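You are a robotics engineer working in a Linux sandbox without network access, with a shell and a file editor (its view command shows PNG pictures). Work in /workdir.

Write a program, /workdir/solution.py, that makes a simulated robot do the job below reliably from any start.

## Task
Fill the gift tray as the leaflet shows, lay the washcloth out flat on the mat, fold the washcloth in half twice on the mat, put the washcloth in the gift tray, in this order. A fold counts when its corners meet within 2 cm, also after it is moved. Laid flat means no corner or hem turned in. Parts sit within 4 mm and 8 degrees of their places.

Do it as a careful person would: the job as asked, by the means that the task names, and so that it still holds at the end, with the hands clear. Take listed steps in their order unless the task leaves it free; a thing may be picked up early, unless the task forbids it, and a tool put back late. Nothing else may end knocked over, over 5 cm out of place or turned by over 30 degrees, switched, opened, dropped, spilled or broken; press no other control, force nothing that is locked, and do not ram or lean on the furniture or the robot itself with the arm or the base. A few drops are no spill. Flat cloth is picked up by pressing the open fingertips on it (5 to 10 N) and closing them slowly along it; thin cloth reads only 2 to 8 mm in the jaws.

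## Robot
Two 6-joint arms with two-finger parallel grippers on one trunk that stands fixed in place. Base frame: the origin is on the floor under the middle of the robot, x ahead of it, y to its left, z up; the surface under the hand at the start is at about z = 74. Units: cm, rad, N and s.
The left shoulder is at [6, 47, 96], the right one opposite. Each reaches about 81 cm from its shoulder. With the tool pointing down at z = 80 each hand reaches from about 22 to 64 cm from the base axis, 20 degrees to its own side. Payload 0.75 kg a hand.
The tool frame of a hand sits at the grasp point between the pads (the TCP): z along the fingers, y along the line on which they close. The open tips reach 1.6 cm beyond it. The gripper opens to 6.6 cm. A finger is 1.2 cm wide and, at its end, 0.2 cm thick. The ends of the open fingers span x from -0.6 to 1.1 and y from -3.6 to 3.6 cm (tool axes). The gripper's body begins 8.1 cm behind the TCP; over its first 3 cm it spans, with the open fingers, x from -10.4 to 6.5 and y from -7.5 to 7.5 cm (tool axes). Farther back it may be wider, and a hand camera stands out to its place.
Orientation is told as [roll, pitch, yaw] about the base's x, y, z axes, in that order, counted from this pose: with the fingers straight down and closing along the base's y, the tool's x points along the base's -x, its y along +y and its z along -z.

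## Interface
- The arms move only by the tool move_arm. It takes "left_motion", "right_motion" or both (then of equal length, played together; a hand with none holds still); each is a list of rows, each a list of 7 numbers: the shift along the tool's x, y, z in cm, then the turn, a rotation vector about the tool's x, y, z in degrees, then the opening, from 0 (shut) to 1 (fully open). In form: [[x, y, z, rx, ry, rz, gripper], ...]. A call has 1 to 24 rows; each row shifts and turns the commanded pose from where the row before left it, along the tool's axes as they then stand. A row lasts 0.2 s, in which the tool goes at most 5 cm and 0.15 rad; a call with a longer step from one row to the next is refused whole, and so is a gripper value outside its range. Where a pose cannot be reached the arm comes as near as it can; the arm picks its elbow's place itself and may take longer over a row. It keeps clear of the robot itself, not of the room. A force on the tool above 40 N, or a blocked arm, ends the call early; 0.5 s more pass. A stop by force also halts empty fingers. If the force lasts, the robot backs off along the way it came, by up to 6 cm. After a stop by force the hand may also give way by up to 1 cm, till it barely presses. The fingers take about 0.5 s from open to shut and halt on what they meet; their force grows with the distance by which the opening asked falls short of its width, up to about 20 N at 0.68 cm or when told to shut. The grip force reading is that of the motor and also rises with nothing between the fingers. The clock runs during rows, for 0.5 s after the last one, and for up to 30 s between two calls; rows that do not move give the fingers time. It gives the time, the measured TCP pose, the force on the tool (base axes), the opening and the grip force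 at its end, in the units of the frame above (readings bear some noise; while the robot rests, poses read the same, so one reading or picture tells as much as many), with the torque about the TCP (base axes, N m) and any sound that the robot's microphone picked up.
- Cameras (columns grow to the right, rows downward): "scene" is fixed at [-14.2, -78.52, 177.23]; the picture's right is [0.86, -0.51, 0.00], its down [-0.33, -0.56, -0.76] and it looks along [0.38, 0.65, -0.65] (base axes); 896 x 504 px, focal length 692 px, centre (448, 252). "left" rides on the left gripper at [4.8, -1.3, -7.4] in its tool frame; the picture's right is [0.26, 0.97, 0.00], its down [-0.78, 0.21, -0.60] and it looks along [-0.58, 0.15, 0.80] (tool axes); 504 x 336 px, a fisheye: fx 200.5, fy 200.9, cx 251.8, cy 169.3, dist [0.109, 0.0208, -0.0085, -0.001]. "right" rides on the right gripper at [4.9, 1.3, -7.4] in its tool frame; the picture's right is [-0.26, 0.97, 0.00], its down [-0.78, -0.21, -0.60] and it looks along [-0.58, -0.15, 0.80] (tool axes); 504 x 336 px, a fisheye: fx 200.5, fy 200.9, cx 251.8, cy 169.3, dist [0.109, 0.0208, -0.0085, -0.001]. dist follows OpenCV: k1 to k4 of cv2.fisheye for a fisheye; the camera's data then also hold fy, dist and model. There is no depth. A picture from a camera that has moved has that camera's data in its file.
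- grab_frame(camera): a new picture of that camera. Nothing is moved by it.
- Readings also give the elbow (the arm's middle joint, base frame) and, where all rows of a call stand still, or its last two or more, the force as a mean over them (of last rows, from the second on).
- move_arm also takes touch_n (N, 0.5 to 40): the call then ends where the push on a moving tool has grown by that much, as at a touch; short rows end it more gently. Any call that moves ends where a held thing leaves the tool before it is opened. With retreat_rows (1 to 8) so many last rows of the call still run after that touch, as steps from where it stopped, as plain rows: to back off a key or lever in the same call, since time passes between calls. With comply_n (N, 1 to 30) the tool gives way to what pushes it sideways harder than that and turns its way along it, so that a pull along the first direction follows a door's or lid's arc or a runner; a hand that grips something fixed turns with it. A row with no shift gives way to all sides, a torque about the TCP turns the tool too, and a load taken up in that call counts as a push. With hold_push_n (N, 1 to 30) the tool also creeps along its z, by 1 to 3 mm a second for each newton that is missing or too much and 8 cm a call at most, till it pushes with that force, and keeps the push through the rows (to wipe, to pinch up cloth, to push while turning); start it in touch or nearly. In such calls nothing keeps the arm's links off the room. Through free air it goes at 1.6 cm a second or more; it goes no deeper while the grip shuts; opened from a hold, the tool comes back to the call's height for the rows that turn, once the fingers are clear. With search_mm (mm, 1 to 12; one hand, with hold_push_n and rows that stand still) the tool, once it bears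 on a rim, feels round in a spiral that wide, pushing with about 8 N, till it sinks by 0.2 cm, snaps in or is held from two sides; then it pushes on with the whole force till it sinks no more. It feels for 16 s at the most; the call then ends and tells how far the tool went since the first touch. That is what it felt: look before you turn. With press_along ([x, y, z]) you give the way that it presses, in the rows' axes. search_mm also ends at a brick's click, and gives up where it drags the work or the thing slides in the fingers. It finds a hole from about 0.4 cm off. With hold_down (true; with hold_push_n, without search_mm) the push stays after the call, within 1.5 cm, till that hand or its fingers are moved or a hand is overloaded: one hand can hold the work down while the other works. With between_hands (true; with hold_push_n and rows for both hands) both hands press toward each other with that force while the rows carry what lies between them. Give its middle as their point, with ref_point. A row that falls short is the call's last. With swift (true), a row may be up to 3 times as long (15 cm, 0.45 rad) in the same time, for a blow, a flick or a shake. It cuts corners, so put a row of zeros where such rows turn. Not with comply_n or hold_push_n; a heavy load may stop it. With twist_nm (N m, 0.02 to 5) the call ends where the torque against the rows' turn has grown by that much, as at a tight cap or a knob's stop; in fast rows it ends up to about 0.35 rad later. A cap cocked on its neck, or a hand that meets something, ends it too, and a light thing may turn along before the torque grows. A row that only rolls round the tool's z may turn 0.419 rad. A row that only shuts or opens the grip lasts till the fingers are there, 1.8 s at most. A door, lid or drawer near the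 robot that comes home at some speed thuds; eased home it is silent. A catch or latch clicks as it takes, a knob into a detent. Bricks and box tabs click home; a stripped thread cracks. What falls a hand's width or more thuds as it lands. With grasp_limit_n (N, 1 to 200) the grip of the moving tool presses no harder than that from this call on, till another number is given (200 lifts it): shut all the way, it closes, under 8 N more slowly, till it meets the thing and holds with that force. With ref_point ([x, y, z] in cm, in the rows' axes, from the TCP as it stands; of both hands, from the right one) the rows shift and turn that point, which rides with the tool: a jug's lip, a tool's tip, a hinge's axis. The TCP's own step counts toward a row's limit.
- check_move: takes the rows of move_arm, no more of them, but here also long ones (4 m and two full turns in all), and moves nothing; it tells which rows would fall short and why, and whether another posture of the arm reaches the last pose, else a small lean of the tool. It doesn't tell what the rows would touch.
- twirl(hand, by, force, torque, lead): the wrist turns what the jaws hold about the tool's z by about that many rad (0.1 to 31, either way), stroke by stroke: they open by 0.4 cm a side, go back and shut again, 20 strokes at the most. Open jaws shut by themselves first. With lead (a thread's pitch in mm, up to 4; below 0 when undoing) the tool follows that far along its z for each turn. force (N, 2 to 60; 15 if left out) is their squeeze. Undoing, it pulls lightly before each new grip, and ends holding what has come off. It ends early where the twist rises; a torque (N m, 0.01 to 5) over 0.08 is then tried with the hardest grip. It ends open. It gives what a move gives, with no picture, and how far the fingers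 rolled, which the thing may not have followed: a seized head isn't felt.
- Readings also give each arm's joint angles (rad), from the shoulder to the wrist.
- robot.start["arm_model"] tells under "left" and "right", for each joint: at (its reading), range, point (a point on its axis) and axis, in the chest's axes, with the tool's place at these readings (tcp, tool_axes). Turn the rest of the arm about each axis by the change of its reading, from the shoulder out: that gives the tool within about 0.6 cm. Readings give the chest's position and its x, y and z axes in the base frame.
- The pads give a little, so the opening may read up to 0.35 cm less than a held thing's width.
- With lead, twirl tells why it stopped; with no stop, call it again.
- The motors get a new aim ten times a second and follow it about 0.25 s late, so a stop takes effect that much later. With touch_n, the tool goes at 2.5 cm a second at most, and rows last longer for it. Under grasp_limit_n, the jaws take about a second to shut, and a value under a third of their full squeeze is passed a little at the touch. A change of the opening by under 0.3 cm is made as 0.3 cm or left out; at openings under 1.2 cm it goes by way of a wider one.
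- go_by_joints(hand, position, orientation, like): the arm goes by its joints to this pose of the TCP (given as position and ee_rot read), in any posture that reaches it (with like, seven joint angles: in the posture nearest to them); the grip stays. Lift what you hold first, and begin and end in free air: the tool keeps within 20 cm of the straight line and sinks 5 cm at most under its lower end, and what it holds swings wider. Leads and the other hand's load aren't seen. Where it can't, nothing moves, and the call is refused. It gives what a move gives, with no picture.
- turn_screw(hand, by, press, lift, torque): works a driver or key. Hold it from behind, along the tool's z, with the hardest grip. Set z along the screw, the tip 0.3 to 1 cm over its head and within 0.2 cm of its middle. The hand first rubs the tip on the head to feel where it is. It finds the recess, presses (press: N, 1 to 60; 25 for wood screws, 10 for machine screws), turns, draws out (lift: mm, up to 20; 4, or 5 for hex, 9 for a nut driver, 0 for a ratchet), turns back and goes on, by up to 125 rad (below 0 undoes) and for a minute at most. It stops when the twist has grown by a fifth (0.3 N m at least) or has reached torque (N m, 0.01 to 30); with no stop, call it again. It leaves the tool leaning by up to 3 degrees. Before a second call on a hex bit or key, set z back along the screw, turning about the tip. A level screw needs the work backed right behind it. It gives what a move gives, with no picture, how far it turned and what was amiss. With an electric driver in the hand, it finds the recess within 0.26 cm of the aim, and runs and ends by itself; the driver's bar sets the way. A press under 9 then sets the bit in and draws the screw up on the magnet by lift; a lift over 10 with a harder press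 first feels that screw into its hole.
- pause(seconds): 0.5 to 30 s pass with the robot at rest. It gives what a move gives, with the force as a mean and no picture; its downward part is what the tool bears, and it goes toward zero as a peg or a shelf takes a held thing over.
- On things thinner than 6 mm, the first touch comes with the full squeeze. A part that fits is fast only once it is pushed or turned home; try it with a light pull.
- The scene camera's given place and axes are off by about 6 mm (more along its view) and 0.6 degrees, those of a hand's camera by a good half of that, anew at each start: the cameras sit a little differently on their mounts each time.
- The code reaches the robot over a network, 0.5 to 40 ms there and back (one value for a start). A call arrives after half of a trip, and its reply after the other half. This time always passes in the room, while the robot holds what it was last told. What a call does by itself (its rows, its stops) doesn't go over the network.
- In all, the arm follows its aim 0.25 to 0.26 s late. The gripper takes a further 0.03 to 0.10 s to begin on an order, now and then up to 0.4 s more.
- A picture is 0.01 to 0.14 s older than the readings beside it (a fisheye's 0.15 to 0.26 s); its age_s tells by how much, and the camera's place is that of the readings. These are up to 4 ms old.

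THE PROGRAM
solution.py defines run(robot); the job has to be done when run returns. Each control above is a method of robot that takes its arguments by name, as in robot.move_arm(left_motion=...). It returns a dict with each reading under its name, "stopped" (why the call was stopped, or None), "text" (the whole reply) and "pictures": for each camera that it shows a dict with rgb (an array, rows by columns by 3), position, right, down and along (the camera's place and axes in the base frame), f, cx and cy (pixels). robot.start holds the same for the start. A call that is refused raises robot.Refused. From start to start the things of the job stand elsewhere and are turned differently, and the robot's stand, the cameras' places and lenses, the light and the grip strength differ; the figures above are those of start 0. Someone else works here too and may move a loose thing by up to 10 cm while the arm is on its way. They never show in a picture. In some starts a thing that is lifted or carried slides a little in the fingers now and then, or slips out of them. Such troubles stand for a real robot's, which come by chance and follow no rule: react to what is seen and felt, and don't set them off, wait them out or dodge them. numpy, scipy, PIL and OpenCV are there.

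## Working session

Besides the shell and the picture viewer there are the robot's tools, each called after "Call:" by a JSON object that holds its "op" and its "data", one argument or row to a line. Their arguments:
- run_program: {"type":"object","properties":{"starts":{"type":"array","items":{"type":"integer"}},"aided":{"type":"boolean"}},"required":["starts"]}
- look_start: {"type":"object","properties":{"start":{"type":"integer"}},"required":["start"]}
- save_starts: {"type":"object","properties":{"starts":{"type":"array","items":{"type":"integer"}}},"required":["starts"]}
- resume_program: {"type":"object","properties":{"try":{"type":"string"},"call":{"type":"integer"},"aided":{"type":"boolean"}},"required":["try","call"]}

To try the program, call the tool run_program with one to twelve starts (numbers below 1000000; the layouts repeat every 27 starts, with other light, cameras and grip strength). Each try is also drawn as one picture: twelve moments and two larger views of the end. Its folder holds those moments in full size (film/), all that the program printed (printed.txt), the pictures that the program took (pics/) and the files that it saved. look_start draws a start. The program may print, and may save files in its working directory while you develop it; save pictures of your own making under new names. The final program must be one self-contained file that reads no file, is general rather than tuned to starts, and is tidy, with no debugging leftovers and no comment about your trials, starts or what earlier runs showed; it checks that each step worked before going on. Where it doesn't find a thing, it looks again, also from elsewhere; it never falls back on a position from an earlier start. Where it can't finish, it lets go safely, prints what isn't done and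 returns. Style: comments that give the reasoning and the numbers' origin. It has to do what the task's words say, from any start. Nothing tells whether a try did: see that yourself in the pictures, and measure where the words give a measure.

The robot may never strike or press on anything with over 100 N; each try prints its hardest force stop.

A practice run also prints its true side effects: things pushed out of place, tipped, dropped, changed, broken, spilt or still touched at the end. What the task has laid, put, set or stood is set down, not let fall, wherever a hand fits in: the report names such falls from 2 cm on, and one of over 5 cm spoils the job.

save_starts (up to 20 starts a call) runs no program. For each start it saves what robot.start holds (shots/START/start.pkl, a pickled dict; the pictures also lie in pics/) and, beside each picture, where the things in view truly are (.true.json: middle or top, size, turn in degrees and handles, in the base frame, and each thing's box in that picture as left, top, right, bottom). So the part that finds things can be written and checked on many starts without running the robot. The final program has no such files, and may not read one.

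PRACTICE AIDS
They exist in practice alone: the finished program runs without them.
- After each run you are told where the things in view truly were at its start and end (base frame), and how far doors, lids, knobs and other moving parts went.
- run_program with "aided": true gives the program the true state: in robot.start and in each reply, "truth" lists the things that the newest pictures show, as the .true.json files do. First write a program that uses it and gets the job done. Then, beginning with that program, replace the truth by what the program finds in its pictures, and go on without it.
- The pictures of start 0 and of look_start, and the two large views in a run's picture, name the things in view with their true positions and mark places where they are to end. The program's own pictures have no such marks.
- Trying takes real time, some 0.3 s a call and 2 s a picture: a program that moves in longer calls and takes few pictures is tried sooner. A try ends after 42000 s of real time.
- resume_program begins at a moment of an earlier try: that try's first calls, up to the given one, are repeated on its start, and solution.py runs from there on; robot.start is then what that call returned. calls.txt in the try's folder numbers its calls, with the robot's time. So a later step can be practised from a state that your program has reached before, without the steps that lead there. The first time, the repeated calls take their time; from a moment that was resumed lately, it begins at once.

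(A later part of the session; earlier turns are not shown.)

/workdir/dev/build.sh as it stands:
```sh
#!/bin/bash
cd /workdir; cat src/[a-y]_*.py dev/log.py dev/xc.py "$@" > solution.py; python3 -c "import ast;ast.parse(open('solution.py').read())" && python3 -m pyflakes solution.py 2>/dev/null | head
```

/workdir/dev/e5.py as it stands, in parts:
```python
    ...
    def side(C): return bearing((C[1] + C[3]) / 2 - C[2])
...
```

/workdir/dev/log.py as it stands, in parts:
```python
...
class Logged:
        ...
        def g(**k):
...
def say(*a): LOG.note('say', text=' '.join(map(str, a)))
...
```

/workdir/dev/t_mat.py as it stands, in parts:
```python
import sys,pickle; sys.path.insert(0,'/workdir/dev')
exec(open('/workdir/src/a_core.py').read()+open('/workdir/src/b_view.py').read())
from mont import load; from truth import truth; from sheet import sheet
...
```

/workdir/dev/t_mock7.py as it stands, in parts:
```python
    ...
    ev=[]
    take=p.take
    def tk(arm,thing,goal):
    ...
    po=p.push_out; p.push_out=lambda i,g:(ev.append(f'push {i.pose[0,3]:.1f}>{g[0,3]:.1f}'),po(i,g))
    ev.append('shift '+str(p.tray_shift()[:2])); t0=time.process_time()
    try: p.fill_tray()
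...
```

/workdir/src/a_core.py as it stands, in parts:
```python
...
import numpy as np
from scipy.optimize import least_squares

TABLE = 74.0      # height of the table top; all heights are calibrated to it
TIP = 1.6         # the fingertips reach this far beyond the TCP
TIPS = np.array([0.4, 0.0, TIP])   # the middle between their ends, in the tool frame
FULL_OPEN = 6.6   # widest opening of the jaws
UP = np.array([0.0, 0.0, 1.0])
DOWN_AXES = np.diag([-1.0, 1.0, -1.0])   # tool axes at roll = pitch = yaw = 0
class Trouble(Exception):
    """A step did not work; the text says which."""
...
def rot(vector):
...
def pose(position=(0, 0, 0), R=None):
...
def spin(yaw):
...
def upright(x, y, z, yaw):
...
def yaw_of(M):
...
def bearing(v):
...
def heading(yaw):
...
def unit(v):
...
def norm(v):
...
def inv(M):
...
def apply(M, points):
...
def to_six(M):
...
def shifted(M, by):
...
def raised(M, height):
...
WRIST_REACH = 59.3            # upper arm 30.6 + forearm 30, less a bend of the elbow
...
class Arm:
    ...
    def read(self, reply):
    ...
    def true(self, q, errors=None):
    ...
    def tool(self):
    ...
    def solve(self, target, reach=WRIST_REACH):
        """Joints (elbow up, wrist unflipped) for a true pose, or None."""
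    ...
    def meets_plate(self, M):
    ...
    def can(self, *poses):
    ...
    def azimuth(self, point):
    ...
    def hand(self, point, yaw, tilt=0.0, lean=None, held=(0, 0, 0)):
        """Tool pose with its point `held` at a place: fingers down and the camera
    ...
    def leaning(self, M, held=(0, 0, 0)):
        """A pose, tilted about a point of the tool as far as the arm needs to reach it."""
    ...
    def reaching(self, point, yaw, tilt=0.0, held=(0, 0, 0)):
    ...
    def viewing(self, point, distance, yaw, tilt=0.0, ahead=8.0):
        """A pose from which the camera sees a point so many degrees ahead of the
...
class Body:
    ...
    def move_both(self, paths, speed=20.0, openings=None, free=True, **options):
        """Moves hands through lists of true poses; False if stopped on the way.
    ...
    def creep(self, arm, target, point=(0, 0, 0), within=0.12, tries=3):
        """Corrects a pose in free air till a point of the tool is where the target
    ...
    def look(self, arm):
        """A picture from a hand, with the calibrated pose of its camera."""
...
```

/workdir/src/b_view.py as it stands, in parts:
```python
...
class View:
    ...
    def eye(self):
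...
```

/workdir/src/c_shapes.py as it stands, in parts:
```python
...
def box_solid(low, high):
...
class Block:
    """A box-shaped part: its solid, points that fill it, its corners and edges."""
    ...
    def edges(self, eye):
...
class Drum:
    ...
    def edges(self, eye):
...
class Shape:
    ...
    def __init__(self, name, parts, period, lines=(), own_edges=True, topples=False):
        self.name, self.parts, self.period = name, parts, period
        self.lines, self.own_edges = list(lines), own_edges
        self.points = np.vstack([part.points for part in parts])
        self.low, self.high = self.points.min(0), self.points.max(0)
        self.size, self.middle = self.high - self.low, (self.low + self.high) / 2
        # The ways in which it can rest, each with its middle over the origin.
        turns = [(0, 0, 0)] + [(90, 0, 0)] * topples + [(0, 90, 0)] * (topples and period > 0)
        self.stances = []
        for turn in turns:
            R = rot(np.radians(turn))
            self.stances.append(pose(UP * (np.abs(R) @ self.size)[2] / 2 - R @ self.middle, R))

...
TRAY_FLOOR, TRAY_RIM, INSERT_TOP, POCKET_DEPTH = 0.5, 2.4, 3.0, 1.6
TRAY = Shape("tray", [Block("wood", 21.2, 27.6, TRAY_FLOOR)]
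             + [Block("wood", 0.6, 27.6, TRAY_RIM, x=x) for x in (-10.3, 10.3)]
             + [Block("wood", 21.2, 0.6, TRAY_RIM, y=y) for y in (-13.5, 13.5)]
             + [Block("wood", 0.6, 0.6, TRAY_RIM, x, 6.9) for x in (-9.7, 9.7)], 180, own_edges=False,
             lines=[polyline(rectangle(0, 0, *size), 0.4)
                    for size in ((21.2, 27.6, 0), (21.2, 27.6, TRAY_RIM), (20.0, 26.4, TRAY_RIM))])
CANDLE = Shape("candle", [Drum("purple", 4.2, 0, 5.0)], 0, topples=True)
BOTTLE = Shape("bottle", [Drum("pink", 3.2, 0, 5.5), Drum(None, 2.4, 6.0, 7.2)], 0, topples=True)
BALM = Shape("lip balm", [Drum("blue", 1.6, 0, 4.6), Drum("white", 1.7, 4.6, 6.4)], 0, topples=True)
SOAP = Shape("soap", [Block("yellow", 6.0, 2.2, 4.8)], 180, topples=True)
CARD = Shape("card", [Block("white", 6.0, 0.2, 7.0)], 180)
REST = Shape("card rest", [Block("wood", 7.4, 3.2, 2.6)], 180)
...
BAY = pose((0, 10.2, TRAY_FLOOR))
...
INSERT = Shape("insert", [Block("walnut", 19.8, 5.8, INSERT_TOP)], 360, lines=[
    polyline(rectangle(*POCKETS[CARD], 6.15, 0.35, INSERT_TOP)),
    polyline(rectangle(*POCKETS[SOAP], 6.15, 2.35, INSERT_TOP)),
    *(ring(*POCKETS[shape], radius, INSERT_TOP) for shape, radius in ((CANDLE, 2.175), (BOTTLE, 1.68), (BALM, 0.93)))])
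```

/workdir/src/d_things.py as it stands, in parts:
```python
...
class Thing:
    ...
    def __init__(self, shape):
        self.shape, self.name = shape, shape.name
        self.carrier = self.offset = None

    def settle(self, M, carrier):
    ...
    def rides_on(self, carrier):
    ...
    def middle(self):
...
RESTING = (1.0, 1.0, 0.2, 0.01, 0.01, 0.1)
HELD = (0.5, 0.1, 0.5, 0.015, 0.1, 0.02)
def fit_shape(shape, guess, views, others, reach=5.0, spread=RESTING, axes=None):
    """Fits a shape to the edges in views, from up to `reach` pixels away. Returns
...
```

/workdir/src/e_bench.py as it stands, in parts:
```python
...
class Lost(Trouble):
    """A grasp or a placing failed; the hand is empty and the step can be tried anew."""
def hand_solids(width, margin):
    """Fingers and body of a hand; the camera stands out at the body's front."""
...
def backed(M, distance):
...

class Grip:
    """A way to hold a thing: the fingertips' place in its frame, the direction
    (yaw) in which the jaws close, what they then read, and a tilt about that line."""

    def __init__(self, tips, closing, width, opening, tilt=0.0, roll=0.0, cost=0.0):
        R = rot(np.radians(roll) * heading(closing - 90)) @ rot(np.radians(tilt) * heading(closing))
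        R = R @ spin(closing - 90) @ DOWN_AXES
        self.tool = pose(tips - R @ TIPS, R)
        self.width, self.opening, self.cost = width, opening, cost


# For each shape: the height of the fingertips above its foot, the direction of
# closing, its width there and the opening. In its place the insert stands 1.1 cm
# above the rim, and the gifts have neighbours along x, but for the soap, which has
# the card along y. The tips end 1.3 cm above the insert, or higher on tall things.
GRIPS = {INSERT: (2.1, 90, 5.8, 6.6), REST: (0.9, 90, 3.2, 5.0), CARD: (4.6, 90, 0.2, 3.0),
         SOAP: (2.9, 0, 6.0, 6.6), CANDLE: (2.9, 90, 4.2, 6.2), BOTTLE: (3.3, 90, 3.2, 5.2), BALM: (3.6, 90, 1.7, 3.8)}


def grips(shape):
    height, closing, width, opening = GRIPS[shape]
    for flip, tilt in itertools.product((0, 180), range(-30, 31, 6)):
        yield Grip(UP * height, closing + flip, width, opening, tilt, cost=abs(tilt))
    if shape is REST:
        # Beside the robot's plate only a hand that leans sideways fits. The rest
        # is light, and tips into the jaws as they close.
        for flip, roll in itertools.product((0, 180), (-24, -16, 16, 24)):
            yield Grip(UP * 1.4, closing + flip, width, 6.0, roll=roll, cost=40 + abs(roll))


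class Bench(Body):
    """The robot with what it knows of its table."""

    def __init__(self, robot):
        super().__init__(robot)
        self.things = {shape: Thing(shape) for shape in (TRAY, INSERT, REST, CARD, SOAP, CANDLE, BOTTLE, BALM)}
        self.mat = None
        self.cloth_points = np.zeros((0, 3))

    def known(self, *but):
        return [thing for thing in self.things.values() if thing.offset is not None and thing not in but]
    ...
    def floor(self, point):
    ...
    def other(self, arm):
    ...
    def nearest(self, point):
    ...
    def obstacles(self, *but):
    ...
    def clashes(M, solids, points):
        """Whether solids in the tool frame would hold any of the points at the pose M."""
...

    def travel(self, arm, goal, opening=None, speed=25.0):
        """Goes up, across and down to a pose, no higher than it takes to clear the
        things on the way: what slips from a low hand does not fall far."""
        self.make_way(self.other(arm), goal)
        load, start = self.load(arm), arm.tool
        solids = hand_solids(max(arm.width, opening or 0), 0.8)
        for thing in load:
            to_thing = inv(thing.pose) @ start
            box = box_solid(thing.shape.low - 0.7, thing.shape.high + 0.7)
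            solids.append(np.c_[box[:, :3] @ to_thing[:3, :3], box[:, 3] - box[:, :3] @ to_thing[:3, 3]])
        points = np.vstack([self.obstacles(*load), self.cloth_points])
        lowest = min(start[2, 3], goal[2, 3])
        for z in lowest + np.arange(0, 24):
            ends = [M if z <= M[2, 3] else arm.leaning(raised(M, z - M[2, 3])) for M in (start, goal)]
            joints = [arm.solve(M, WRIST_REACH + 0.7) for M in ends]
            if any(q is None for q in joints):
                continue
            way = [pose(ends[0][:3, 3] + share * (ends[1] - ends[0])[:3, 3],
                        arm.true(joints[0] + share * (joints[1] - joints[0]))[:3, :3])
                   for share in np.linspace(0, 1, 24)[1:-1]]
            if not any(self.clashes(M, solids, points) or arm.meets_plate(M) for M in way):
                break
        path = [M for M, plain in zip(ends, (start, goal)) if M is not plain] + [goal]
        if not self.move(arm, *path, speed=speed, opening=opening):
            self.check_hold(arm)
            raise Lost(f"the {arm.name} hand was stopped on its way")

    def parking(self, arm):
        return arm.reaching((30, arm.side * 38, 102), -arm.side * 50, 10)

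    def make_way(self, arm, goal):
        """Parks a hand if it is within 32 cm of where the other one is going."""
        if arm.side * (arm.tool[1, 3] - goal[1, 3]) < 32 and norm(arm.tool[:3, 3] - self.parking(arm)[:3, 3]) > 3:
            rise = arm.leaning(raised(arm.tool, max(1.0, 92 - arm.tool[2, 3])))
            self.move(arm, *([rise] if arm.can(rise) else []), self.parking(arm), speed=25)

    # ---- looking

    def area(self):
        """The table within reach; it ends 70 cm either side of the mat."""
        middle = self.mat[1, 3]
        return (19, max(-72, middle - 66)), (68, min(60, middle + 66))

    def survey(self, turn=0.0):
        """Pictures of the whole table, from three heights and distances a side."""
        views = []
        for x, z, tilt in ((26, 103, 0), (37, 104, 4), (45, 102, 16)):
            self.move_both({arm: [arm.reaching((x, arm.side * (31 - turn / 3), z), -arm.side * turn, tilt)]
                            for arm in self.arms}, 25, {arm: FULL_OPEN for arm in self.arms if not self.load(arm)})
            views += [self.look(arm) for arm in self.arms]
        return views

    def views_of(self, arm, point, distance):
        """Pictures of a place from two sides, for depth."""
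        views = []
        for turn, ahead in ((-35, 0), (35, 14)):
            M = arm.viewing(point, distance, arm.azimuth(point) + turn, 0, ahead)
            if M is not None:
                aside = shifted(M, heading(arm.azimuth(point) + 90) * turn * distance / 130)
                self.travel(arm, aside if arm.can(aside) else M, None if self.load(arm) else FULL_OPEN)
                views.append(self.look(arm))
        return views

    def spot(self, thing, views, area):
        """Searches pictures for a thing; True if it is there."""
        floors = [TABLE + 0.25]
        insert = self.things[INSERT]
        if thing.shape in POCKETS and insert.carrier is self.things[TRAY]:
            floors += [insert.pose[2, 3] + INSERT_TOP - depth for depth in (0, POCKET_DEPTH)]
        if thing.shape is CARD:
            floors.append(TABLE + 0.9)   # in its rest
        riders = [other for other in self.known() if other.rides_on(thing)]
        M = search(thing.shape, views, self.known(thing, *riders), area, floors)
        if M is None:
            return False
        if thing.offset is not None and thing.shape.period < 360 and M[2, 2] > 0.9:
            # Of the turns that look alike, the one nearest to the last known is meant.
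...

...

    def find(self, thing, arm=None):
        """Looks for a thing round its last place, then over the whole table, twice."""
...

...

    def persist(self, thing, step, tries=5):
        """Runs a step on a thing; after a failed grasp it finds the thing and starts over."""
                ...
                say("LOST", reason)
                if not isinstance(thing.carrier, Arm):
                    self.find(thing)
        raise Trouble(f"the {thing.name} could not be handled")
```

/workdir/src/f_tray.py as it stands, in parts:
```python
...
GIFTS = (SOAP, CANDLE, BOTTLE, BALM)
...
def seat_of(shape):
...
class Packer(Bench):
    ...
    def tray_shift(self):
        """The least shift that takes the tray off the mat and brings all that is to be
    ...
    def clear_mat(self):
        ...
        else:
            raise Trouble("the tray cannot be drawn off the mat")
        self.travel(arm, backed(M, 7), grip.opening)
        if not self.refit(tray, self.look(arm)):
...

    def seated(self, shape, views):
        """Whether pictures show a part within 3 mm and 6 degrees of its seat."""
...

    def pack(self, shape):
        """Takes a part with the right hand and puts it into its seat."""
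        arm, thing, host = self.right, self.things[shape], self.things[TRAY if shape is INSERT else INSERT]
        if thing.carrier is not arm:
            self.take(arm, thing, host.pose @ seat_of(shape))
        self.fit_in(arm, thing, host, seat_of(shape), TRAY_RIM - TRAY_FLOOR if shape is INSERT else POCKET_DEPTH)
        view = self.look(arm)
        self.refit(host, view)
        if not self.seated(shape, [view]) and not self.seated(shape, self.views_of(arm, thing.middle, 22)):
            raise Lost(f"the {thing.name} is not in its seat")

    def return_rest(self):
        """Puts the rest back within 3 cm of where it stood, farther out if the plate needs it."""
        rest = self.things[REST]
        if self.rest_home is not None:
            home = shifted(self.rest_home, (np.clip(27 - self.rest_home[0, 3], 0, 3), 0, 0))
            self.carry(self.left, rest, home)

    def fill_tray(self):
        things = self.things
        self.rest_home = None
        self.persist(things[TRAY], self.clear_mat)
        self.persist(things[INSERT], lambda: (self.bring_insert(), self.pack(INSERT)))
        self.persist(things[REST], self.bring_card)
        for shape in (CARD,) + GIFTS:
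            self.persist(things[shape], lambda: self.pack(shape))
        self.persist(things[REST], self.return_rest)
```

```bash
cd /workdir; python3 - <<'E'
p='src/e_bench.py'; s=open(p).read()
a=s.index("class Grip:"); b=s.index("class Bench(Body):")
s=s[:a]+'''class Grip:
    """A way to hold a thing: a point between the fingertips in its frame, the
    direction (yaw) in which the jaws close, what they then read and how far they open
    before, a tilt about the line of closing, and how far the tips reach past the point."""

    def __init__(self, point, closing, width, opening, tilt=0.0, bite=0.0):
        R = rot(np.radians(tilt) * heading(closing)) @ spin(closing - 90) @ DOWN_AXES
        self.tool = pose(point - R @ (TIPS - UP * bite), R)
        self.width, self.opening, self.cost = width, opening, 0.0


# For each shape, best first: the height of the fingertips above its foot, the
# direction of closing, its width there and the opening. In its place the insert
# stands 1.1 cm above the rim, and the gifts have neighbours along x, but for the
# soap, which has the card along y. The tips end 1.3 cm or more above the insert.
GRIPS = {INSERT: [(2.1, 90, 5.8, 6.6)], REST: [(0.9, 90, 3.2, 5.0)],
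         CARD: [(4.6, 90, 0.25, 3.0), (4.6, 0, 6.0, 6.6)], SOAP: [(2.9, 0, 6.0, 6.6), (2.9, 90, 2.2, 4.2)],
         CANDLE: [(2.9, 90, 4.2, 6.2)], BOTTLE: [(3.3, 90, 3.2, 5.2)], BALM: [(3.6, 90, 1.7, 3.8)]}


def lean_of(M):
    """Degrees between a pose's z and the vertical."""
    return np.degrees(np.arccos(min(1.0, abs(M[2, 2]))))


def grips(shape, places):
    """The grips with level jaws and fingers from above at all of a thing's places,
    the most upright first. Past 50 degrees the hand's body would touch the table."""
    found = []
    for rank, (height, closing, width, opening) in enumerate(GRIPS[shape]):
        # On a thing that lies, the tips reach past its middle as far as the table allows.
        room = apply(places[0], UP * height)[2] - apply(places[0], shape.points)[:, 2].min()
        for flip, tilt in itertools.product((0, 180), range(-90, 91, 5)):
            lean = lean_of(places[0] @ Grip(UP * height, closing + flip, width, opening, tilt).tool)
            bite = min(0.9, room - 0.15 - np.sin(np.radians(lean))) * (lean_of(places[0]) > 45)
            grip = Grip(UP * height, closing + flip, width, opening, tilt, max(0.0, bite))
            tools = [place @ grip.tool for place in places]
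            grip.cost = max(map(lean_of, tools)) / 10 + 10 * rank
            if all(M[2, 2] < 0 and lean_of(M) <= 51 and abs(M[2, 1]) < 0.4 for M in tools):
                found.append(grip)
    return sorted(found, key=lambda grip: grip.cost)


# The arm strays by 2 to 3 mm even on a short way, and the seats leave 1.5 to 2 mm
# in all. So a part comes in tilted and short of its seat: its low side dips in,
# meets the far wall and draws the light tray along, till the high side drops in too.
# These slopes along x and y (degrees) dip the low side by 2 to 5 mm.
ENTRY_SLOPES = {INSERT: (1.5, 5), CARD: (4, 12), SOAP: (3, 8), CANDLE: (8, 8), BOTTLE: (9, 9), BALM: (12, 12)}
ENTRY_SHORT = 0.28


def entry_path(shape, way):
    """Poses of a part's foot, counted from the middle of its seat's rim, for a
    sweep in a level direction. What lies below the rim presses with 8 N per cm."""
    way = np.sign(way) if shape.period else unit(way)
    slope = np.radians(ENTRY_SLOPES[shape]) * way[:2]
    tilt = rot(np.cross(UP, np.r_[slope, 0]))
    dip = np.abs(slope) @ shape.size[:2] / 2
    # Across its slot the card has no width to dip: it must find the slot first.
    first = way * (0, 1, 0) if shape.period else way / 2
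    short, sweep = -ENTRY_SHORT * way, ENTRY_SHORT + 0.12
    return [pose(short + UP * (dip + 0.3), tilt), pose(short - UP * 0.15, tilt),
            pose(short + sweep * first - UP * 0.3, tilt), pose(short + sweep * way - UP * 0.45, tilt),
            pose(0.05 * way - UP * 0.9)]


'''+s[b:]

a=s.index("    def travel("); b=s.index("    def parking(")
s=s[:a]+'''    def solids(self, arm, width, margin):
        """The hand and a box round each thing that it carries, in the tool frame."""
        solids = hand_solids(width, margin)
        for thing in self.load(arm):
            to_thing = inv(thing.pose) @ arm.tool
            box = box_solid(thing.shape.low - margin, thing.shape.high + margin)
            solids.append(np.c_[box[:, :3] @ to_thing[:3, :3], box[:, 3] - box[:, :3] @ to_thing[:3, 3]])
        return solids

    def move(self, arm, *path, **options):
        arrived = super().move(arm, *path, **options)
        self.check_hold(arm)
        return arrived

    def travel(self, arm, goal, opening=None, speed=25.0):
        """Goes up, across and down to a pose. A load goes no higher than it takes to
        clear the things on the way: what slips from a low hand does not fall far."""
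        self.make_way(self.other(arm), goal)
        load, start = self.load(arm), arm.tool
        solids = self.solids(arm, max(arm.width, opening or 0), 0.8)
        points = np.vstack([self.obstacles(*load), self.cloth_points])
        lowest = min(start[2, 3], goal[2, 3]) if load else TABLE + 12
        for z in lowest + np.arange(0, 24):
            ends = [M if z <= M[2, 3] else arm.leaning(raised(M, z - M[2, 3])) for M in (start, goal)]
            joints = [arm.solve(M, WRIST_REACH + 0.7) for M in ends]
            if any(q is None for q in joints):
                continue
            way = [pose(ends[0][:3, 3] + share * (ends[1] - ends[0])[:3, 3],
                        arm.true(joints[0] + share * (joints[1] - joints[0]))[:3, :3])
                   for share in np.linspace(0, 1, 24)[1:-1]]
            if not any(self.clashes(M, solids, points) or arm.meets_plate(M) for M in way):
                break
        path = [M for M, plain in zip(ends, (start, goal)) if M is not plain] + [goal]
        if not self.move(arm, *path, speed=speed, opening=opening):
            raise Lost(f"the {arm.name} hand was stopped on its way")

'''+s[b:]

a=s.index("    def survey("); b=s.index("    def spot(")
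s=s[:a]+'''    def survey(self, turn=0.0):
        """Pictures of the whole table from three distances a side. A loaded hand stays."""
        arms = [arm for arm in self.arms if not self.load(arm)]
        views = [self.look(arm) for arm in self.arms if arm not in arms]
        for arm in arms:
            self.rise(arm)
        for x, z, tilt in ((26, 103, 0), (37, 104, 4), (45, 102, 16)):
            paths = {arm: [arm.reaching((x, arm.side * (31 - turn / 3), z), -arm.side * turn, tilt)] for arm in arms}
            self.move_both(paths, 25, {arm: FULL_OPEN for arm in arms})
            views += [self.look(arm) for arm in arms]
        return views

    def views_of(self, arm, point, distance):
        """Pictures of a place from two sides, for depth."""
        views = []
        for turn, ahead in ((-35, 0), (35, 14)):
            M = arm.viewing(point, distance, arm.azimuth(point) + turn, 0, ahead)
            if M is not None:
                aside = shifted(M, heading(arm.azimuth(point) + 90) * turn * distance / 130)
                self.travel(arm, aside if arm.can(aside) else M, FULL_OPEN)
                views.append(self.look(arm))
        return views

'''+s[b:]

a=s.index("    def make_way("); b=s.index("    # ---- looking")
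s=s[:a]+'''    def rise(self, arm):
        """Lifts a low hand straight up, clear of all that stands on the table."""
        above = arm.leaning(raised(arm.tool, TABLE + 13 - arm.tool[2, 3]))
        if arm.tool[2, 3] < TABLE + 11.5 and arm.can(above):
            self.move(arm, above)

    def make_way(self, arm, goal):
        """Parks a hand if it is within 32 cm of where the other one is going."""
        if arm.side * (arm.tool[1, 3] - goal[1, 3]) < 32 and norm(arm.tool[:3, 3] - self.parking(arm)[:3, 3]) > 3:
            self.rise(arm)
            self.move(arm, self.parking(arm), speed=25)

'''+s[b:]

a=s.index("    def find(self"); b=s.index("    def persist(")
s=s[:a]+'''    def find(self, thing):
        """Looks for a thing round its last place, then over the whole table, twice."""
        if thing.offset is not None and not any(map(self.load, self.arms)):
            last = np.r_[thing.middle[:2], TABLE + 2]
            views = self.views_of(self.nearest(last), last, 30)
            low, high = self.area()
            if views and self.spot(thing, views, (np.maximum(last[:2] - 16, low), np.minimum(last[:2] + 16, high))):
                return
        for turn in (0, 60):
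            if self.spot(thing, self.survey(turn), self.area()):
                return
        raise Trouble(f"the {thing.name} was not found")

    def refit(self, thing, view, reach=9.0):
        """Corrects a thing's pose by a close picture; False if it is not about there."""
        if thing.shape is CARD and isinstance(thing.carrier, Thing):
            thing = thing.carrier   # seen from above, a standing card is a mere line
        held = isinstance(thing.carrier, Arm)
        M, share, count = fit_shape(thing.shape, thing.pose, [view], self.known(thing), reach,
                                    *((HELD, view.tool) if held else (RESTING, None)))
        say("refit", thing.name, "held" * held, to_six(inv(thing.pose) @ M) * [1, 1, 1, 57, 57, 57], round(share, 2), count)
        if share < 0.45 or count < 25:
            return False
        thing.settle(M, thing.carrier)
        return True

    # ---- taking and setting down

    def riders(self, thing):
        return [other for other in self.known() if other.rides_on(thing)]

    def top(self, thing):
        return max(other.points[:, 2].max() for other in [thing] + self.riders(thing))

    def best_grip(self, arm, thing, *places):
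        """The cheapest grip that suits all the places, or None. Leaning costs, and so
        does a wrist near the end of its roll, which leaves no room to correct."""
        points, best = self.obstacles(thing, *self.riders(thing)), None
        for grip in grips(thing.shape, places):
            tools = [place @ grip.tool for place in places]
            if best and grip.cost >= best.cost:
                break
            if not all(arm.can(M, backed(M, 4)) for M in tools):
                continue
            if any(self.clashes(M, hand_solids(grip.opening if M is tools[0] else grip.width + 0.8, 0.1), points)
                   for M in tools):
                continue
            roll = max(abs(arm.solve(M)[5]) for M in tools)
            grip.cost += roll / 10 + 10 * max(0.0, roll - 2.7)
            if not best or grip.cost < best.cost:
                best = grip
        return best

    def check_hold(self, arm):
        """Raises Lost if the thing in a hand has slipped out: the jaws have closed."""
        for thing in self.load(arm):
            if thing.carrier is arm and arm.width < 0.5 * thing.held_width:
                thing.settle(thing.pose, None)
                raise Lost(f"the {thing.name} slipped out of the {arm.name} hand")

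    def close_on(self, arm, thing, grip, limit=200):
        """Brings the jaws round a thing and shuts them. Returns the tool's target."""
        depth = self.top(thing) - apply(thing.pose @ grip.tool, TIPS)[2]
        self.travel(arm, arm.leaning(backed(thing.pose @ grip.tool, depth + 2.5)), grip.opening)
        # The last look comes as late as it can, for the thing may have been moved.
        if not self.refit(thing, self.look(arm)):
            raise Lost(f"the {thing.name} is no longer where it was")
        target = thing.pose @ grip.tool
        self.move(arm, backed(target, depth + 0.7), speed=10)
        self.creep(arm, backed(target, depth + 0.5), TIPS, 0.15, 2)
        self.move(arm, target, speed=7, free=False)
        say("take", thing.name, apply(inv(target), apply(arm.tool, TIPS)) - TIPS, arm.force)
        if abs(arm.tool[2, 3] - target[2, 3]) < 0.6:
            self.grip(arm, 0, limit)
            say("width", arm.width, arm.squeeze)
            # The pads give by up to 0.35 cm.
            if max(grip.width - 0.5, grip.width / 3) < arm.width < grip.width + 0.25:
                return target
            self.grip(arm, grip.opening)
        self.move(arm, backed(target, depth + 2.0), speed=10)
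        raise Lost(f"the {arm.name} hand missed the {thing.name}")

    def take(self, arm, thing, goal):
        """Grips a thing so that it can be set down at the goal, and lifts it clear."""
        grip = self.best_grip(arm, thing, thing.pose, goal)
        if grip is None:
            raise Lost(f"the {arm.name} hand has no grip on the {thing.name}")
        target = self.close_on(arm, thing, grip)
        # A thing that stands in a seat must leave it straight up.
        lift = 2.4 if thing.carrier in (self.things[REST], self.things[INSERT]) else 1.0
        # Closing centres the thing between the pads, and squares it to them.
        slide = (inv(arm.tool) @ target)[:3, 3] * (1, 0, 1)
        thing.settle(arm.tool @ pose(slide) @ inv(grip.tool), arm)
        thing.held_width = arm.width
        self.move(arm, raised(target, lift), speed=8)

    def let_go(self, arm, thing, carrier):
        """Opens the jaws by no more than neighbours allow, and backs off."""
        thing.settle(thing.pose, carrier)
        self.grip(arm, min(arm.width + 1.4, FULL_OPEN))
        self.move(arm, arm.leaning(backed(arm.tool, self.top(thing) - apply(arm.tool, TIPS)[2] + 2.5)), speed=12)

    def hover(self, arm, thing, goal):
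        """Carries a thing to a pose and sees how it now sits in the jaws."""
        self.travel(arm, goal @ inv(thing.offset), speed=18)
        view = self.look(arm)
        self.check_hold(arm)
        self.refit(thing, view) or self.refit(thing, view, 25.0)
        return view

    def set_down(self, arm, thing, goal):
        self.hover(arm, thing, raised(goal, 1.5))
        self.move(arm, raised(goal, -0.25) @ inv(thing.offset), speed=6, free=False)
        say("set down", thing.name, to_six(inv(goal) @ thing.pose), arm.force)
        self.let_go(arm, thing, None)
        thing.settle(shifted(goal, (thing.pose - goal)[:3, 3] * (1, 1, 0)), None)

    def lookout(self, arm, thing, mouth):
        """A place near a seat's mouth from where the held thing does not hide it."""
        solids, points = self.solids(arm, arm.width, 0.6), self.obstacles(thing)
        aside = 7.0 if thing.shape is INSERT else 4.0
        for offset in ((0, aside, 2.5), (0, -aside, 2.5), (0, aside, 6.5), (0, 0, 6.5), (0, 0, 2.5)):
            M = mouth @ pose(offset) @ inv(thing.offset)
            if arm.can(M) and not self.clashes(M, solids, points):
                break
        return mouth @ pose(offset)

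    def fit_in(self, arm, thing, host, seat, depth):
        """Puts a held thing into its seat (a pose in the host), so deep below a rim."""
        def mouth():
            return host.pose @ raised(seat, depth)

        def sunk():
            return -(inv(mouth()) @ thing.pose)[2, 3]

        def tell(tag):
            say(tag, to_six(inv(mouth()) @ thing.pose) * [1, 1, 1, 57, 57, 57], arm.force)

        for attempt in range(8):
            view = self.hover(arm, thing, self.lookout(arm, thing, mouth()))
            if not (self.refit(host, view) or self.refit(host, view, 25.0)):
                self.find(host)
            # The arm strays most along its reach, so the sweep goes that way, to and fro.
            inward = host.pose[:3, :3].T @ heading(arm.azimuth(mouth()[:3, 3]) + 180)
            for way in np.roll([inward, -inward], attempt, axis=0) * (1, 1, 0):
                way[1] = 1.0 if thing.shape is INSERT else way[1]   # toward the end wall, not the small stops
                path = [mouth() @ M @ inv(thing.offset) for M in entry_path(thing.shape, way)]
                if arm.can(*path):
                    break
            self.travel(arm, raised(path[0], 0.7), speed=12)
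            self.move(arm, path[0], speed=4)
            self.creep(arm, path[0], thing.offset[:3, 3], 0.15, 2)
            say("way", way)
            tell("over")
            self.move(arm, path[1], speed=2, free=False)
            tell("touch")
            self.move(arm, *path[2:-1], speed=0.6, free=False)
            tell("swept")
            self.move(arm, path[-1], speed=2, free=False)
            tell("level")
            if sunk() > 0.45:
                self.move(arm, raised(arm.tool, sunk() - depth - 0.25), speed=4, free=False)
                tell("seat")
                if sunk() > depth - 0.5:
                    self.let_go(arm, thing, host)
                    thing.settle(host.pose @ seat, host)
                    return
            self.move(arm, raised(arm.tool, sunk() + 1.0), speed=6)
        raise Trouble(f"the {thing.name} would not go into the {host.name}")

'''+s[b:]
open(p,'w').write(s)

p='src/f_tray.py'; s=open(p).read()
a=s.index("        self.travel(arm, backed(M, 7), grip.opening)"); b=s.index("    def seated(")
s=s[:a]+'''        self.drag(arm, tray, grip, shift)
        self.find(tray)
        if norm(self.tray_shift()) > 2.5:
            raise Lost("the tray is not yet clear of the mat")

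    def drag(self, arm, thing, grip, shift, limit=200):
        """Draws a thing, with what it stands in, over the table."""
        target = self.close_on(arm, thing, grip, limit)
        self.move(arm, shifted(target, shift), speed=6, free=False)
        base = thing.carrier or thing
        base.settle(shifted(base.pose, (arm.tool - target)[:3, 3] * (1, 1, 0)), None)
        self.let_go(arm, thing, thing.carrier)

    def shove(self, thing, goal):
        """Pushes a block on its long side with both fingers. They lean so that the
        hand stays on the side away from the robot's plate, where it has room."""
        arm = self.left
        way = thing.pose[:3, 1] * np.sign(thing.pose[:3, 1] @ (goal - thing.pose)[:3, 3])
        outward = way * np.sign(way[0])

        def behind(place, gap):
            point = place[:3, 3] - way * (thing.shape.size[1] / 2 + 1.0 + gap) + UP * thing.shape.size[2] * 0.6
            return arm.hand(point, bearing(outward), 30, bearing(-outward), TIPS)

        self.travel(arm, raised(behind(thing.pose, 0), 5), min(FULL_OPEN, 0.6 * thing.shape.size[0]))
        if not self.refit(thing, self.look(arm)):
            raise Lost(f"the {thing.name} is no longer where it was")
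        end = shifted(thing.pose, (goal - thing.pose)[:3, 3] @ way * way)
        start = behind(thing.pose, 0.6)
        self.move(arm, raised(start, 2), start, behind(end, -0.4), speed=5, free=False)
        self.move(arm, raised(behind(end, 0.5), 5), speed=10)
        thing.settle(end, None)
        self.find(thing)

    def free_at(self, thing, place, margin):
        """Whether a thing would stand there with so much room round it."""
        points = np.vstack([self.obstacles(thing, *self.riders(thing)), self.cloth_points])
        own = apply(place, thing.shape.points[::7])
        return cdist(own[:, :2], points[:, :2]).min() > margin

    def meeting_place(self, arm, thing, stance, next_grip):
        """A free place between the arms where one of them can set a thing down in a
        stance, so that both this grip and the next are easy; None if there is none."""
        def stretch(spot):
            return max(norm(spot - side.shoulder[:2]) for side in self.arms) + 8 / (spot[0] - 26)

        found = []
        for x, y in sorted(itertools.product(range(30, 47, 4), range(-16, 9, 4)), key=stretch):
            for turn in (0, 30, -30, 60, -60, 90, -90, 120, -120, 150, -150, 180):
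                place = upright(x, y, self.floor((x, y, 0)), yaw_of(thing.pose) + turn) @ stance
                first = self.free_at(thing, place, 3.5) and self.best_grip(arm, thing, thing.pose, place)
                second = first and next_grip(place)
                if second:
                    found.append((first.cost + second.cost + abs(turn) / 300, len(found), place))
                    if found[-1][0] < 0.8:
                        return place
            if len(found) > 5:
                break
        return min(found)[2] if found else None

    def carry(self, arm, thing, goal):
        if thing.carrier is not arm:
            self.take(arm, thing, goal)
        self.set_down(arm, thing, goal)

    def off_plate(self, thing):
        """Gets the insert or the rest out from beside the plate, where no hand can close on it."""
        outward = thing.pose[:3, 1] * np.sign(thing.pose[0, 1])
        place = shifted(thing.pose, outward * max(1.5, 27.3 - thing.pose[0, 3]))
        if thing.shape is REST:
            # There is no room for the fingers behind it, but its card can be held, gently, by the edges.
            card = self.things[CARD]
            grip = self.best_grip(self.left, card, card.pose, place @ card.offset)
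            if grip is None:
                raise Trouble("the card rest cannot be reached")
            self.drag(self.left, card, grip, (place - thing.pose)[:3, 3], 8)
            return
        if not (self.free_at(thing, place, 0.8) and self.best_grip(self.left, thing, place)):
            self.persist(self.things[REST], lambda: self.bring(CARD))
        if not self.best_grip(self.left, thing, thing.pose):
            self.shove(thing, place)

    def bring(self, shape):
        """Passes a part on till the right hand can take it straight to its seat.
        The card cannot stand alone, so it comes in its rest."""
        thing, goal = self.things[shape], self.things[TRAY].pose @ BAY
        goal = goal if shape is INSERT else goal @ seat_of(shape)
        load = thing.carrier if thing.carrier is self.things[REST] else thing

        def last_grip(place):
            return self.best_grip(self.right, thing, place @ inv(load.pose) @ thing.pose, goal)

        grip = thing.carrier is self.right or last_grip(load.pose)
        if grip is True or grip and grip.cost < 6:
            return
        if load.shape is REST and self.rest_home is None:
            self.rest_home = load.pose
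        if load.shape in (INSERT, REST) and load.carrier is None and not any(
                self.best_grip(arm, load, load.pose) for arm in self.arms):
            self.off_plate(load)
        for arm in [load.carrier] if load.carrier in self.arms else self.arms:
            place = self.best_grip(arm, load, load.pose) and self.meeting_place(arm, load, np.eye(4), last_grip)
            if place is not None:
                return self.carry(arm, load, place)
        raise Trouble(f"the {thing.name} cannot be brought within reach")

'''+s[b:]
a=s.index("    def pack(")
s=s[:a]+'''    def pack(self, shape):
        """Takes a part with the right hand and puts it into its seat."""
        arm, thing, tray = self.right, self.things[shape], self.things[TRAY]
        host = tray if shape is INSERT else self.things[INSERT]
        self.bring(shape)
        if thing.carrier is not arm:
            self.take(arm, thing, host.pose @ seat_of(shape))
        self.fit_in(arm, thing, host, seat_of(shape), TRAY_RIM - TRAY_FLOOR if shape is INSERT else POCKET_DEPTH)
        view = self.look(arm)
        for support in {tray: 0, host: 0}:
            self.refit(support, view, 14.0)
        if not self.seated(shape, [view]) and not self.seated(shape, self.views_of(arm, thing.middle, 22)):
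            raise Lost(f"the {thing.name} is not in its seat")

    def return_rest(self):
        """Puts the rest back where it stood; the last bit toward the plate it is pushed."""
        rest, home = self.things[REST], self.rest_home
        if home is not None and norm((rest.pose - home)[:2, 3]) > 6.5:
            outward = home[:3, 1] * np.sign(home[0, 1])
            self.carry(self.left, rest, shifted(home, outward * max(0.0, 27.3 - home[0, 3])))
        if home is not None and norm((rest.pose - home)[:2, 3]) > 2.5:
            self.shove(rest, home)

    def fill_tray(self):
        things = self.things
        self.rest_home = None
        self.persist(things[TRAY], self.clear_mat)
        for shape in (INSERT, CARD) + GIFTS:
            self.persist(things[shape], lambda: self.pack(shape))
        self.persist(things[REST], self.return_rest)
'''
open(p,'w').write(s)

p='src/e_bench.py'; s=open(p).read()
s=s.replace('''                if not isinstance(thing.carrier, Arm):
                    self.find(thing)
''','''                sought = thing.carrier if thing.carrier is self.things[REST] else thing
                if not isinstance(sought.carrier, Arm):
                    self.find(sought)
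''')
open(p,'w').write(s)
p='src/d_things.py'; s=open(p).read()
s=s.replace("self.carrier = self.offset = None","self.carrier = self.offset = self.held_width = None")
open(p,'w').write(s)
p='src/c_shapes.py'; s=open(p).read()
s=s.replace("[(90, 0, 0)] * topples + [(0, 90, 0)] * (topples and period > 0)","[(0, 90, 0)] * topples + [(90, 0, 0)] * (topples and period > 0)").replace('Block("white", 6.0, 0.2, 7.0)','Block("white", 6.0, 0.25, 7.0)')
open(p,'w').write(s)
p='src/a_core.py'; s=open(p).read()
s=s.replace("from scipy.optimize import least_squares\n","from scipy.optimize import least_squares\nfrom scipy.spatial.distance import cdist\n")
open(p,'w').write(s)

p='dev/t_mock7.py'; s=open(p).read()
a=s.index("    take=p.take"); b=s.index("    ev.append('shift")
s=s[:a]+'''    close=p.close_on
    def co(arm,thing,g,limit=200):
        m.held[arm.name]=g.width-0.05
        ev.append(f'{arm.name[0]}:{thing.name[:6]}'+(f'/{g.cost:.1f}' if g.cost>0.4 else '')); return close(arm,thing,g,limit)
    p.close_on=co
    sd=p.set_down; p.set_down=lambda a,t,g:(ev.append(f'>{g[0,3]:.0f},{g[1,3]:.0f},{S.yaw_of(g):.0f}'),sd(a,t,g))
    po=p.shove; p.shove=lambda i,g:(ev.append(f'push {i.pose[0,3]:.1f}>{g[0,3]:.1f}'),po(i,g))
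    lo=p.lookout
    def lk(a,t,mo):
        r=lo(a,t,mo); o=(S.inv(mo)@r)[:3,3]; ev.append(f'({o[1]:.0f}{"h" if o[2]>3 else ""})'); return r
    p.lookout=lk
'''+s[b:]
open(p,'w').write(s)
E
dev/build.sh dev/e7.py; python3 dev/t_mock7.py 2>&1 | cut -c1-700 | head -60
```

```text
0 shift [ 0. -5.] r:tray l:card r >30,0,-108 push 23.1>27.3 l:insert/0.6 >42,0,-87 r:insert/0.6 (7) r:card (4) r:soap (-4) r:candle (4) r:bottle (4) r:lip ba (4) l:card r >32,41,-108 t 174 cpu 9 []
1 shift [0. 0.] l:insert >30,0,-89 r:insert (7) l:card r >30,0,-63 r:card (4) r:soap (-4) r:candle (4) r:bottle (4) r:lip ba (4) l:card r >38,22,-63 t 153 cpu 3 []
2 shift [0. 0.] push 23.2>27.3 l:insert >30,0,91 r:insert (7) l:card r >30,0,-93 r:card/0.4 (4) r:soap (-4) r:candle (4) r:bottle (4) r:lip ba (4) l:card r >39,42,-93 t 165 cpu 3 []
3 shift [  0. -10.] r:tray push 25.4>27.3 l:insert/2.1 >30,0,-117 r:insert (7) l:card r >30,0,-125 r:card (4) r:soap (-4) r:candle (4) r:bottle (4) r:lip ba (4) l:card r >35,34,-125 t 177 cpu 5 []
4 shift [-8. -2.] r:tray l:insert >30,0,-84 r:insert (7) l:card r >30,0,-57 r:card (4) r:soap (-4) r:candle (4) r:bottle (4) r:lip ba (4) l:card r >44,38,-57 t 172 cpu 3 []
5 shift [ 0. -9.] r:tray l:insert >30,0,-87 r:insert (7) l:card r >30,0,-63 r:card (4) r:soap (-4) r:candle (4) r:bottle (4) r:lip ba (4) l:card r >34,40,-63 t 175 cpu 3 []
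6 shift [ 3. -4.] r:tray l:insert >30,0,-64 r:insert (7) l:card/10.1 l:card r >30,0,-70 r:card (4) r:soap (-4) r:candle (4) r:bottle (4) r:lip ba (4) l:card r >27,30,-100 push 27.2>21.9 t 186 cpu 4 []
7 shift [  0. -12.] r:tray push 24.0>27.3 l:insert >30,0,-54 r:insert (7) l:card r >30,0,-81 r:card (4) r:soap (-4) r:candle (4) r:bottle (4) r:lip ba (4) l:card r >36,16,-111 t 170 cpu 4 []
8 shift [  0. -13.] r:tray l:insert >30,0,118 r:insert (7) l:card r >30,0,-90 r:card (4) r:soap (-4) r:candle (4) r:bottle (4) r:lip ba (4) l:card r >32,29,-120 t 165 cpu 3 []
9 shift [  0. -11.] r:tray l:insert >30,0,105 r:insert (7) l:card r >30,0,-110 r:card (4) r:soap (-4) r:candle (4) r:bottle (4) r:lip ba (4) l:card r >38,29,-110 t 167 cpu 4 []
10 shift [ 0. -6.] r:tray push 25.6>27.3 l:insert >30,0,-87 r:insert (7) l:card r >30,0,-78 r:card (4) r:soap (-4) r:candle (4) r:bottle (4) r:lip ba (4) l:card r >36,34,-78 t 174 cpu 4 []
11 shift [  4. -13.] r:tray push 22.9>27.3 l:insert >30,0,-92 r:insert (7) l:card r >30,0,-74 r:card (4) r:soap (-4) r:candle (4) r:bottle (4) r:lip ba (4) l:card r >36,22,-104 t 173 cpu 4 []
12 shift [-8. -7.] r:tray l:insert >30,0,-79 r:insert (7) l:card r >30,0,-118 r:card (4) r:soap (-4) r:candle (4) r:bottle (4) r:lip ba (4) l:card r >48,24,-118 t 170 cpu 3 []
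13 shift [-4. -3.] r:tray l:insert >30,0,-86 r:insert (7) l:card r >30,0,-118 r:card (4) r:soap (-4) r:candle (4) r:bottle (4) r:lip ba (4) l:card r >46,46,-118 t 172 cpu 3 []
14 shift [ 0. -8.] r:tray l:insert >30,0,78 r:insert (7) l:card r >30,0,-71 r:card (4) r:soap (-4) r:candle (4) r:bottle (4) r:lip ba (4) l:card r >30,41,-71 t 171 cpu 4 []
15 shift [  0. -10.] r:tray push 24.6>27.3 l:insert >30,0,-90 r:insert (7) l:card r >30,0,-85 r:card (4) r:soap (-4) r:candle (4) r:bottle (4) r:lip ba (4) l:card r >36,37,-85 t 174 cpu 3 []
16 missing ['card rest']
17 shift [ 0. -9.] r:tray push 24.7>27.3 l:insert/2.6 >30,0,-128 r:insert (7) l:card r >30,0,-81 r:card (4) r:soap (-4) r:candle (4) r:bottle (4) r:lip ba (4) l:card r >34,35,-81 t 175 cpu 6 []
18 shift [0. 0.] push 24.6>27.3 l:insert >30,0,-81 r:insert (7) l:card r >30,0,-62 r:card (4) r:soap (-4) r:candle (4) r:bottle (-4) r:lip ba/2.5 (-4) l:card r >38,42,-62 t 168 cpu 4 []
19 shift [  0. -11.] r:tray push 24.8>27.3 l:insert >30,0,-88 r:insert (7) r:card/4.2 (4) r:soap (-4) r:candle (4) r:bottle (4) r:lip ba (4) t 154 cpu 3 []
20 shift [0. 0.] push 23.4>27.3 l:insert/3.6 >30,0,-97 r:insert (7) l:card r >30,0,-100 r:card (4) r:soap (-4) r:candle (4) r:bottle (4) r:lip ba (4) l:card r >33,27,-100 t 169 cpu 8 []
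21 shift [0. 0.] l:insert >30,0,88 r:insert (7) l:card r >30,0,-61 r:card (4) r:soap (-4) r:candle (4) r:bottle (4) r:lip ba (4) l:card r >34,34,-61 t 153 cpu 3 []
22 shift [ 0. -1.] push 24.1>27.3 l:insert >30,0,-98 r:insert (7) l:card r >30,0,-99 r:card (4) r:soap (-4) r:candle (4) r:bottle (4) r:lip ba (4) l:card r >38,30,-99 t 166 cpu 3 []
23 shift [ 0. -4.] r:tray l:insert >30,0,89 r:insert (7) l:card r >30,0,-55 r:card (4) r:soap (-4) r:candle (4) r:bottle (4) r:lip ba (4) l:card r >28,50,-55 t 181 cpu 3 []
24 shift [-2. -1.] r:tray l:insert/3.7 >30,0,-85 r:insert (7) l:card r >30,0,-83 r:card (4) r:soap (-4) r:candle (4) r:bottle (4) r:lip ba (4) l:card r >40,39,-83 t 176 cpu 8 []
25 shift [  0. -16.] r:tray push 25.2>27.3 l:insert >30,0,-83 r:insert (7) l:card r >30,0,-79 r:card (4) r:soap (-4) r:candle (4) r:bottle (4) r:lip ba (4) l:card r >38,29,-79 t 176 cpu 4 []
26 shift [0. 0.] l:insert >30,0,-89 r:insert (7) l:card r >30,0,-105 r:card (4) r:soap (-4) r:candle (4) r:bottle (4) r:lip ba (4) l:card r >45,35,-105 t 158 cpu 3 []
```

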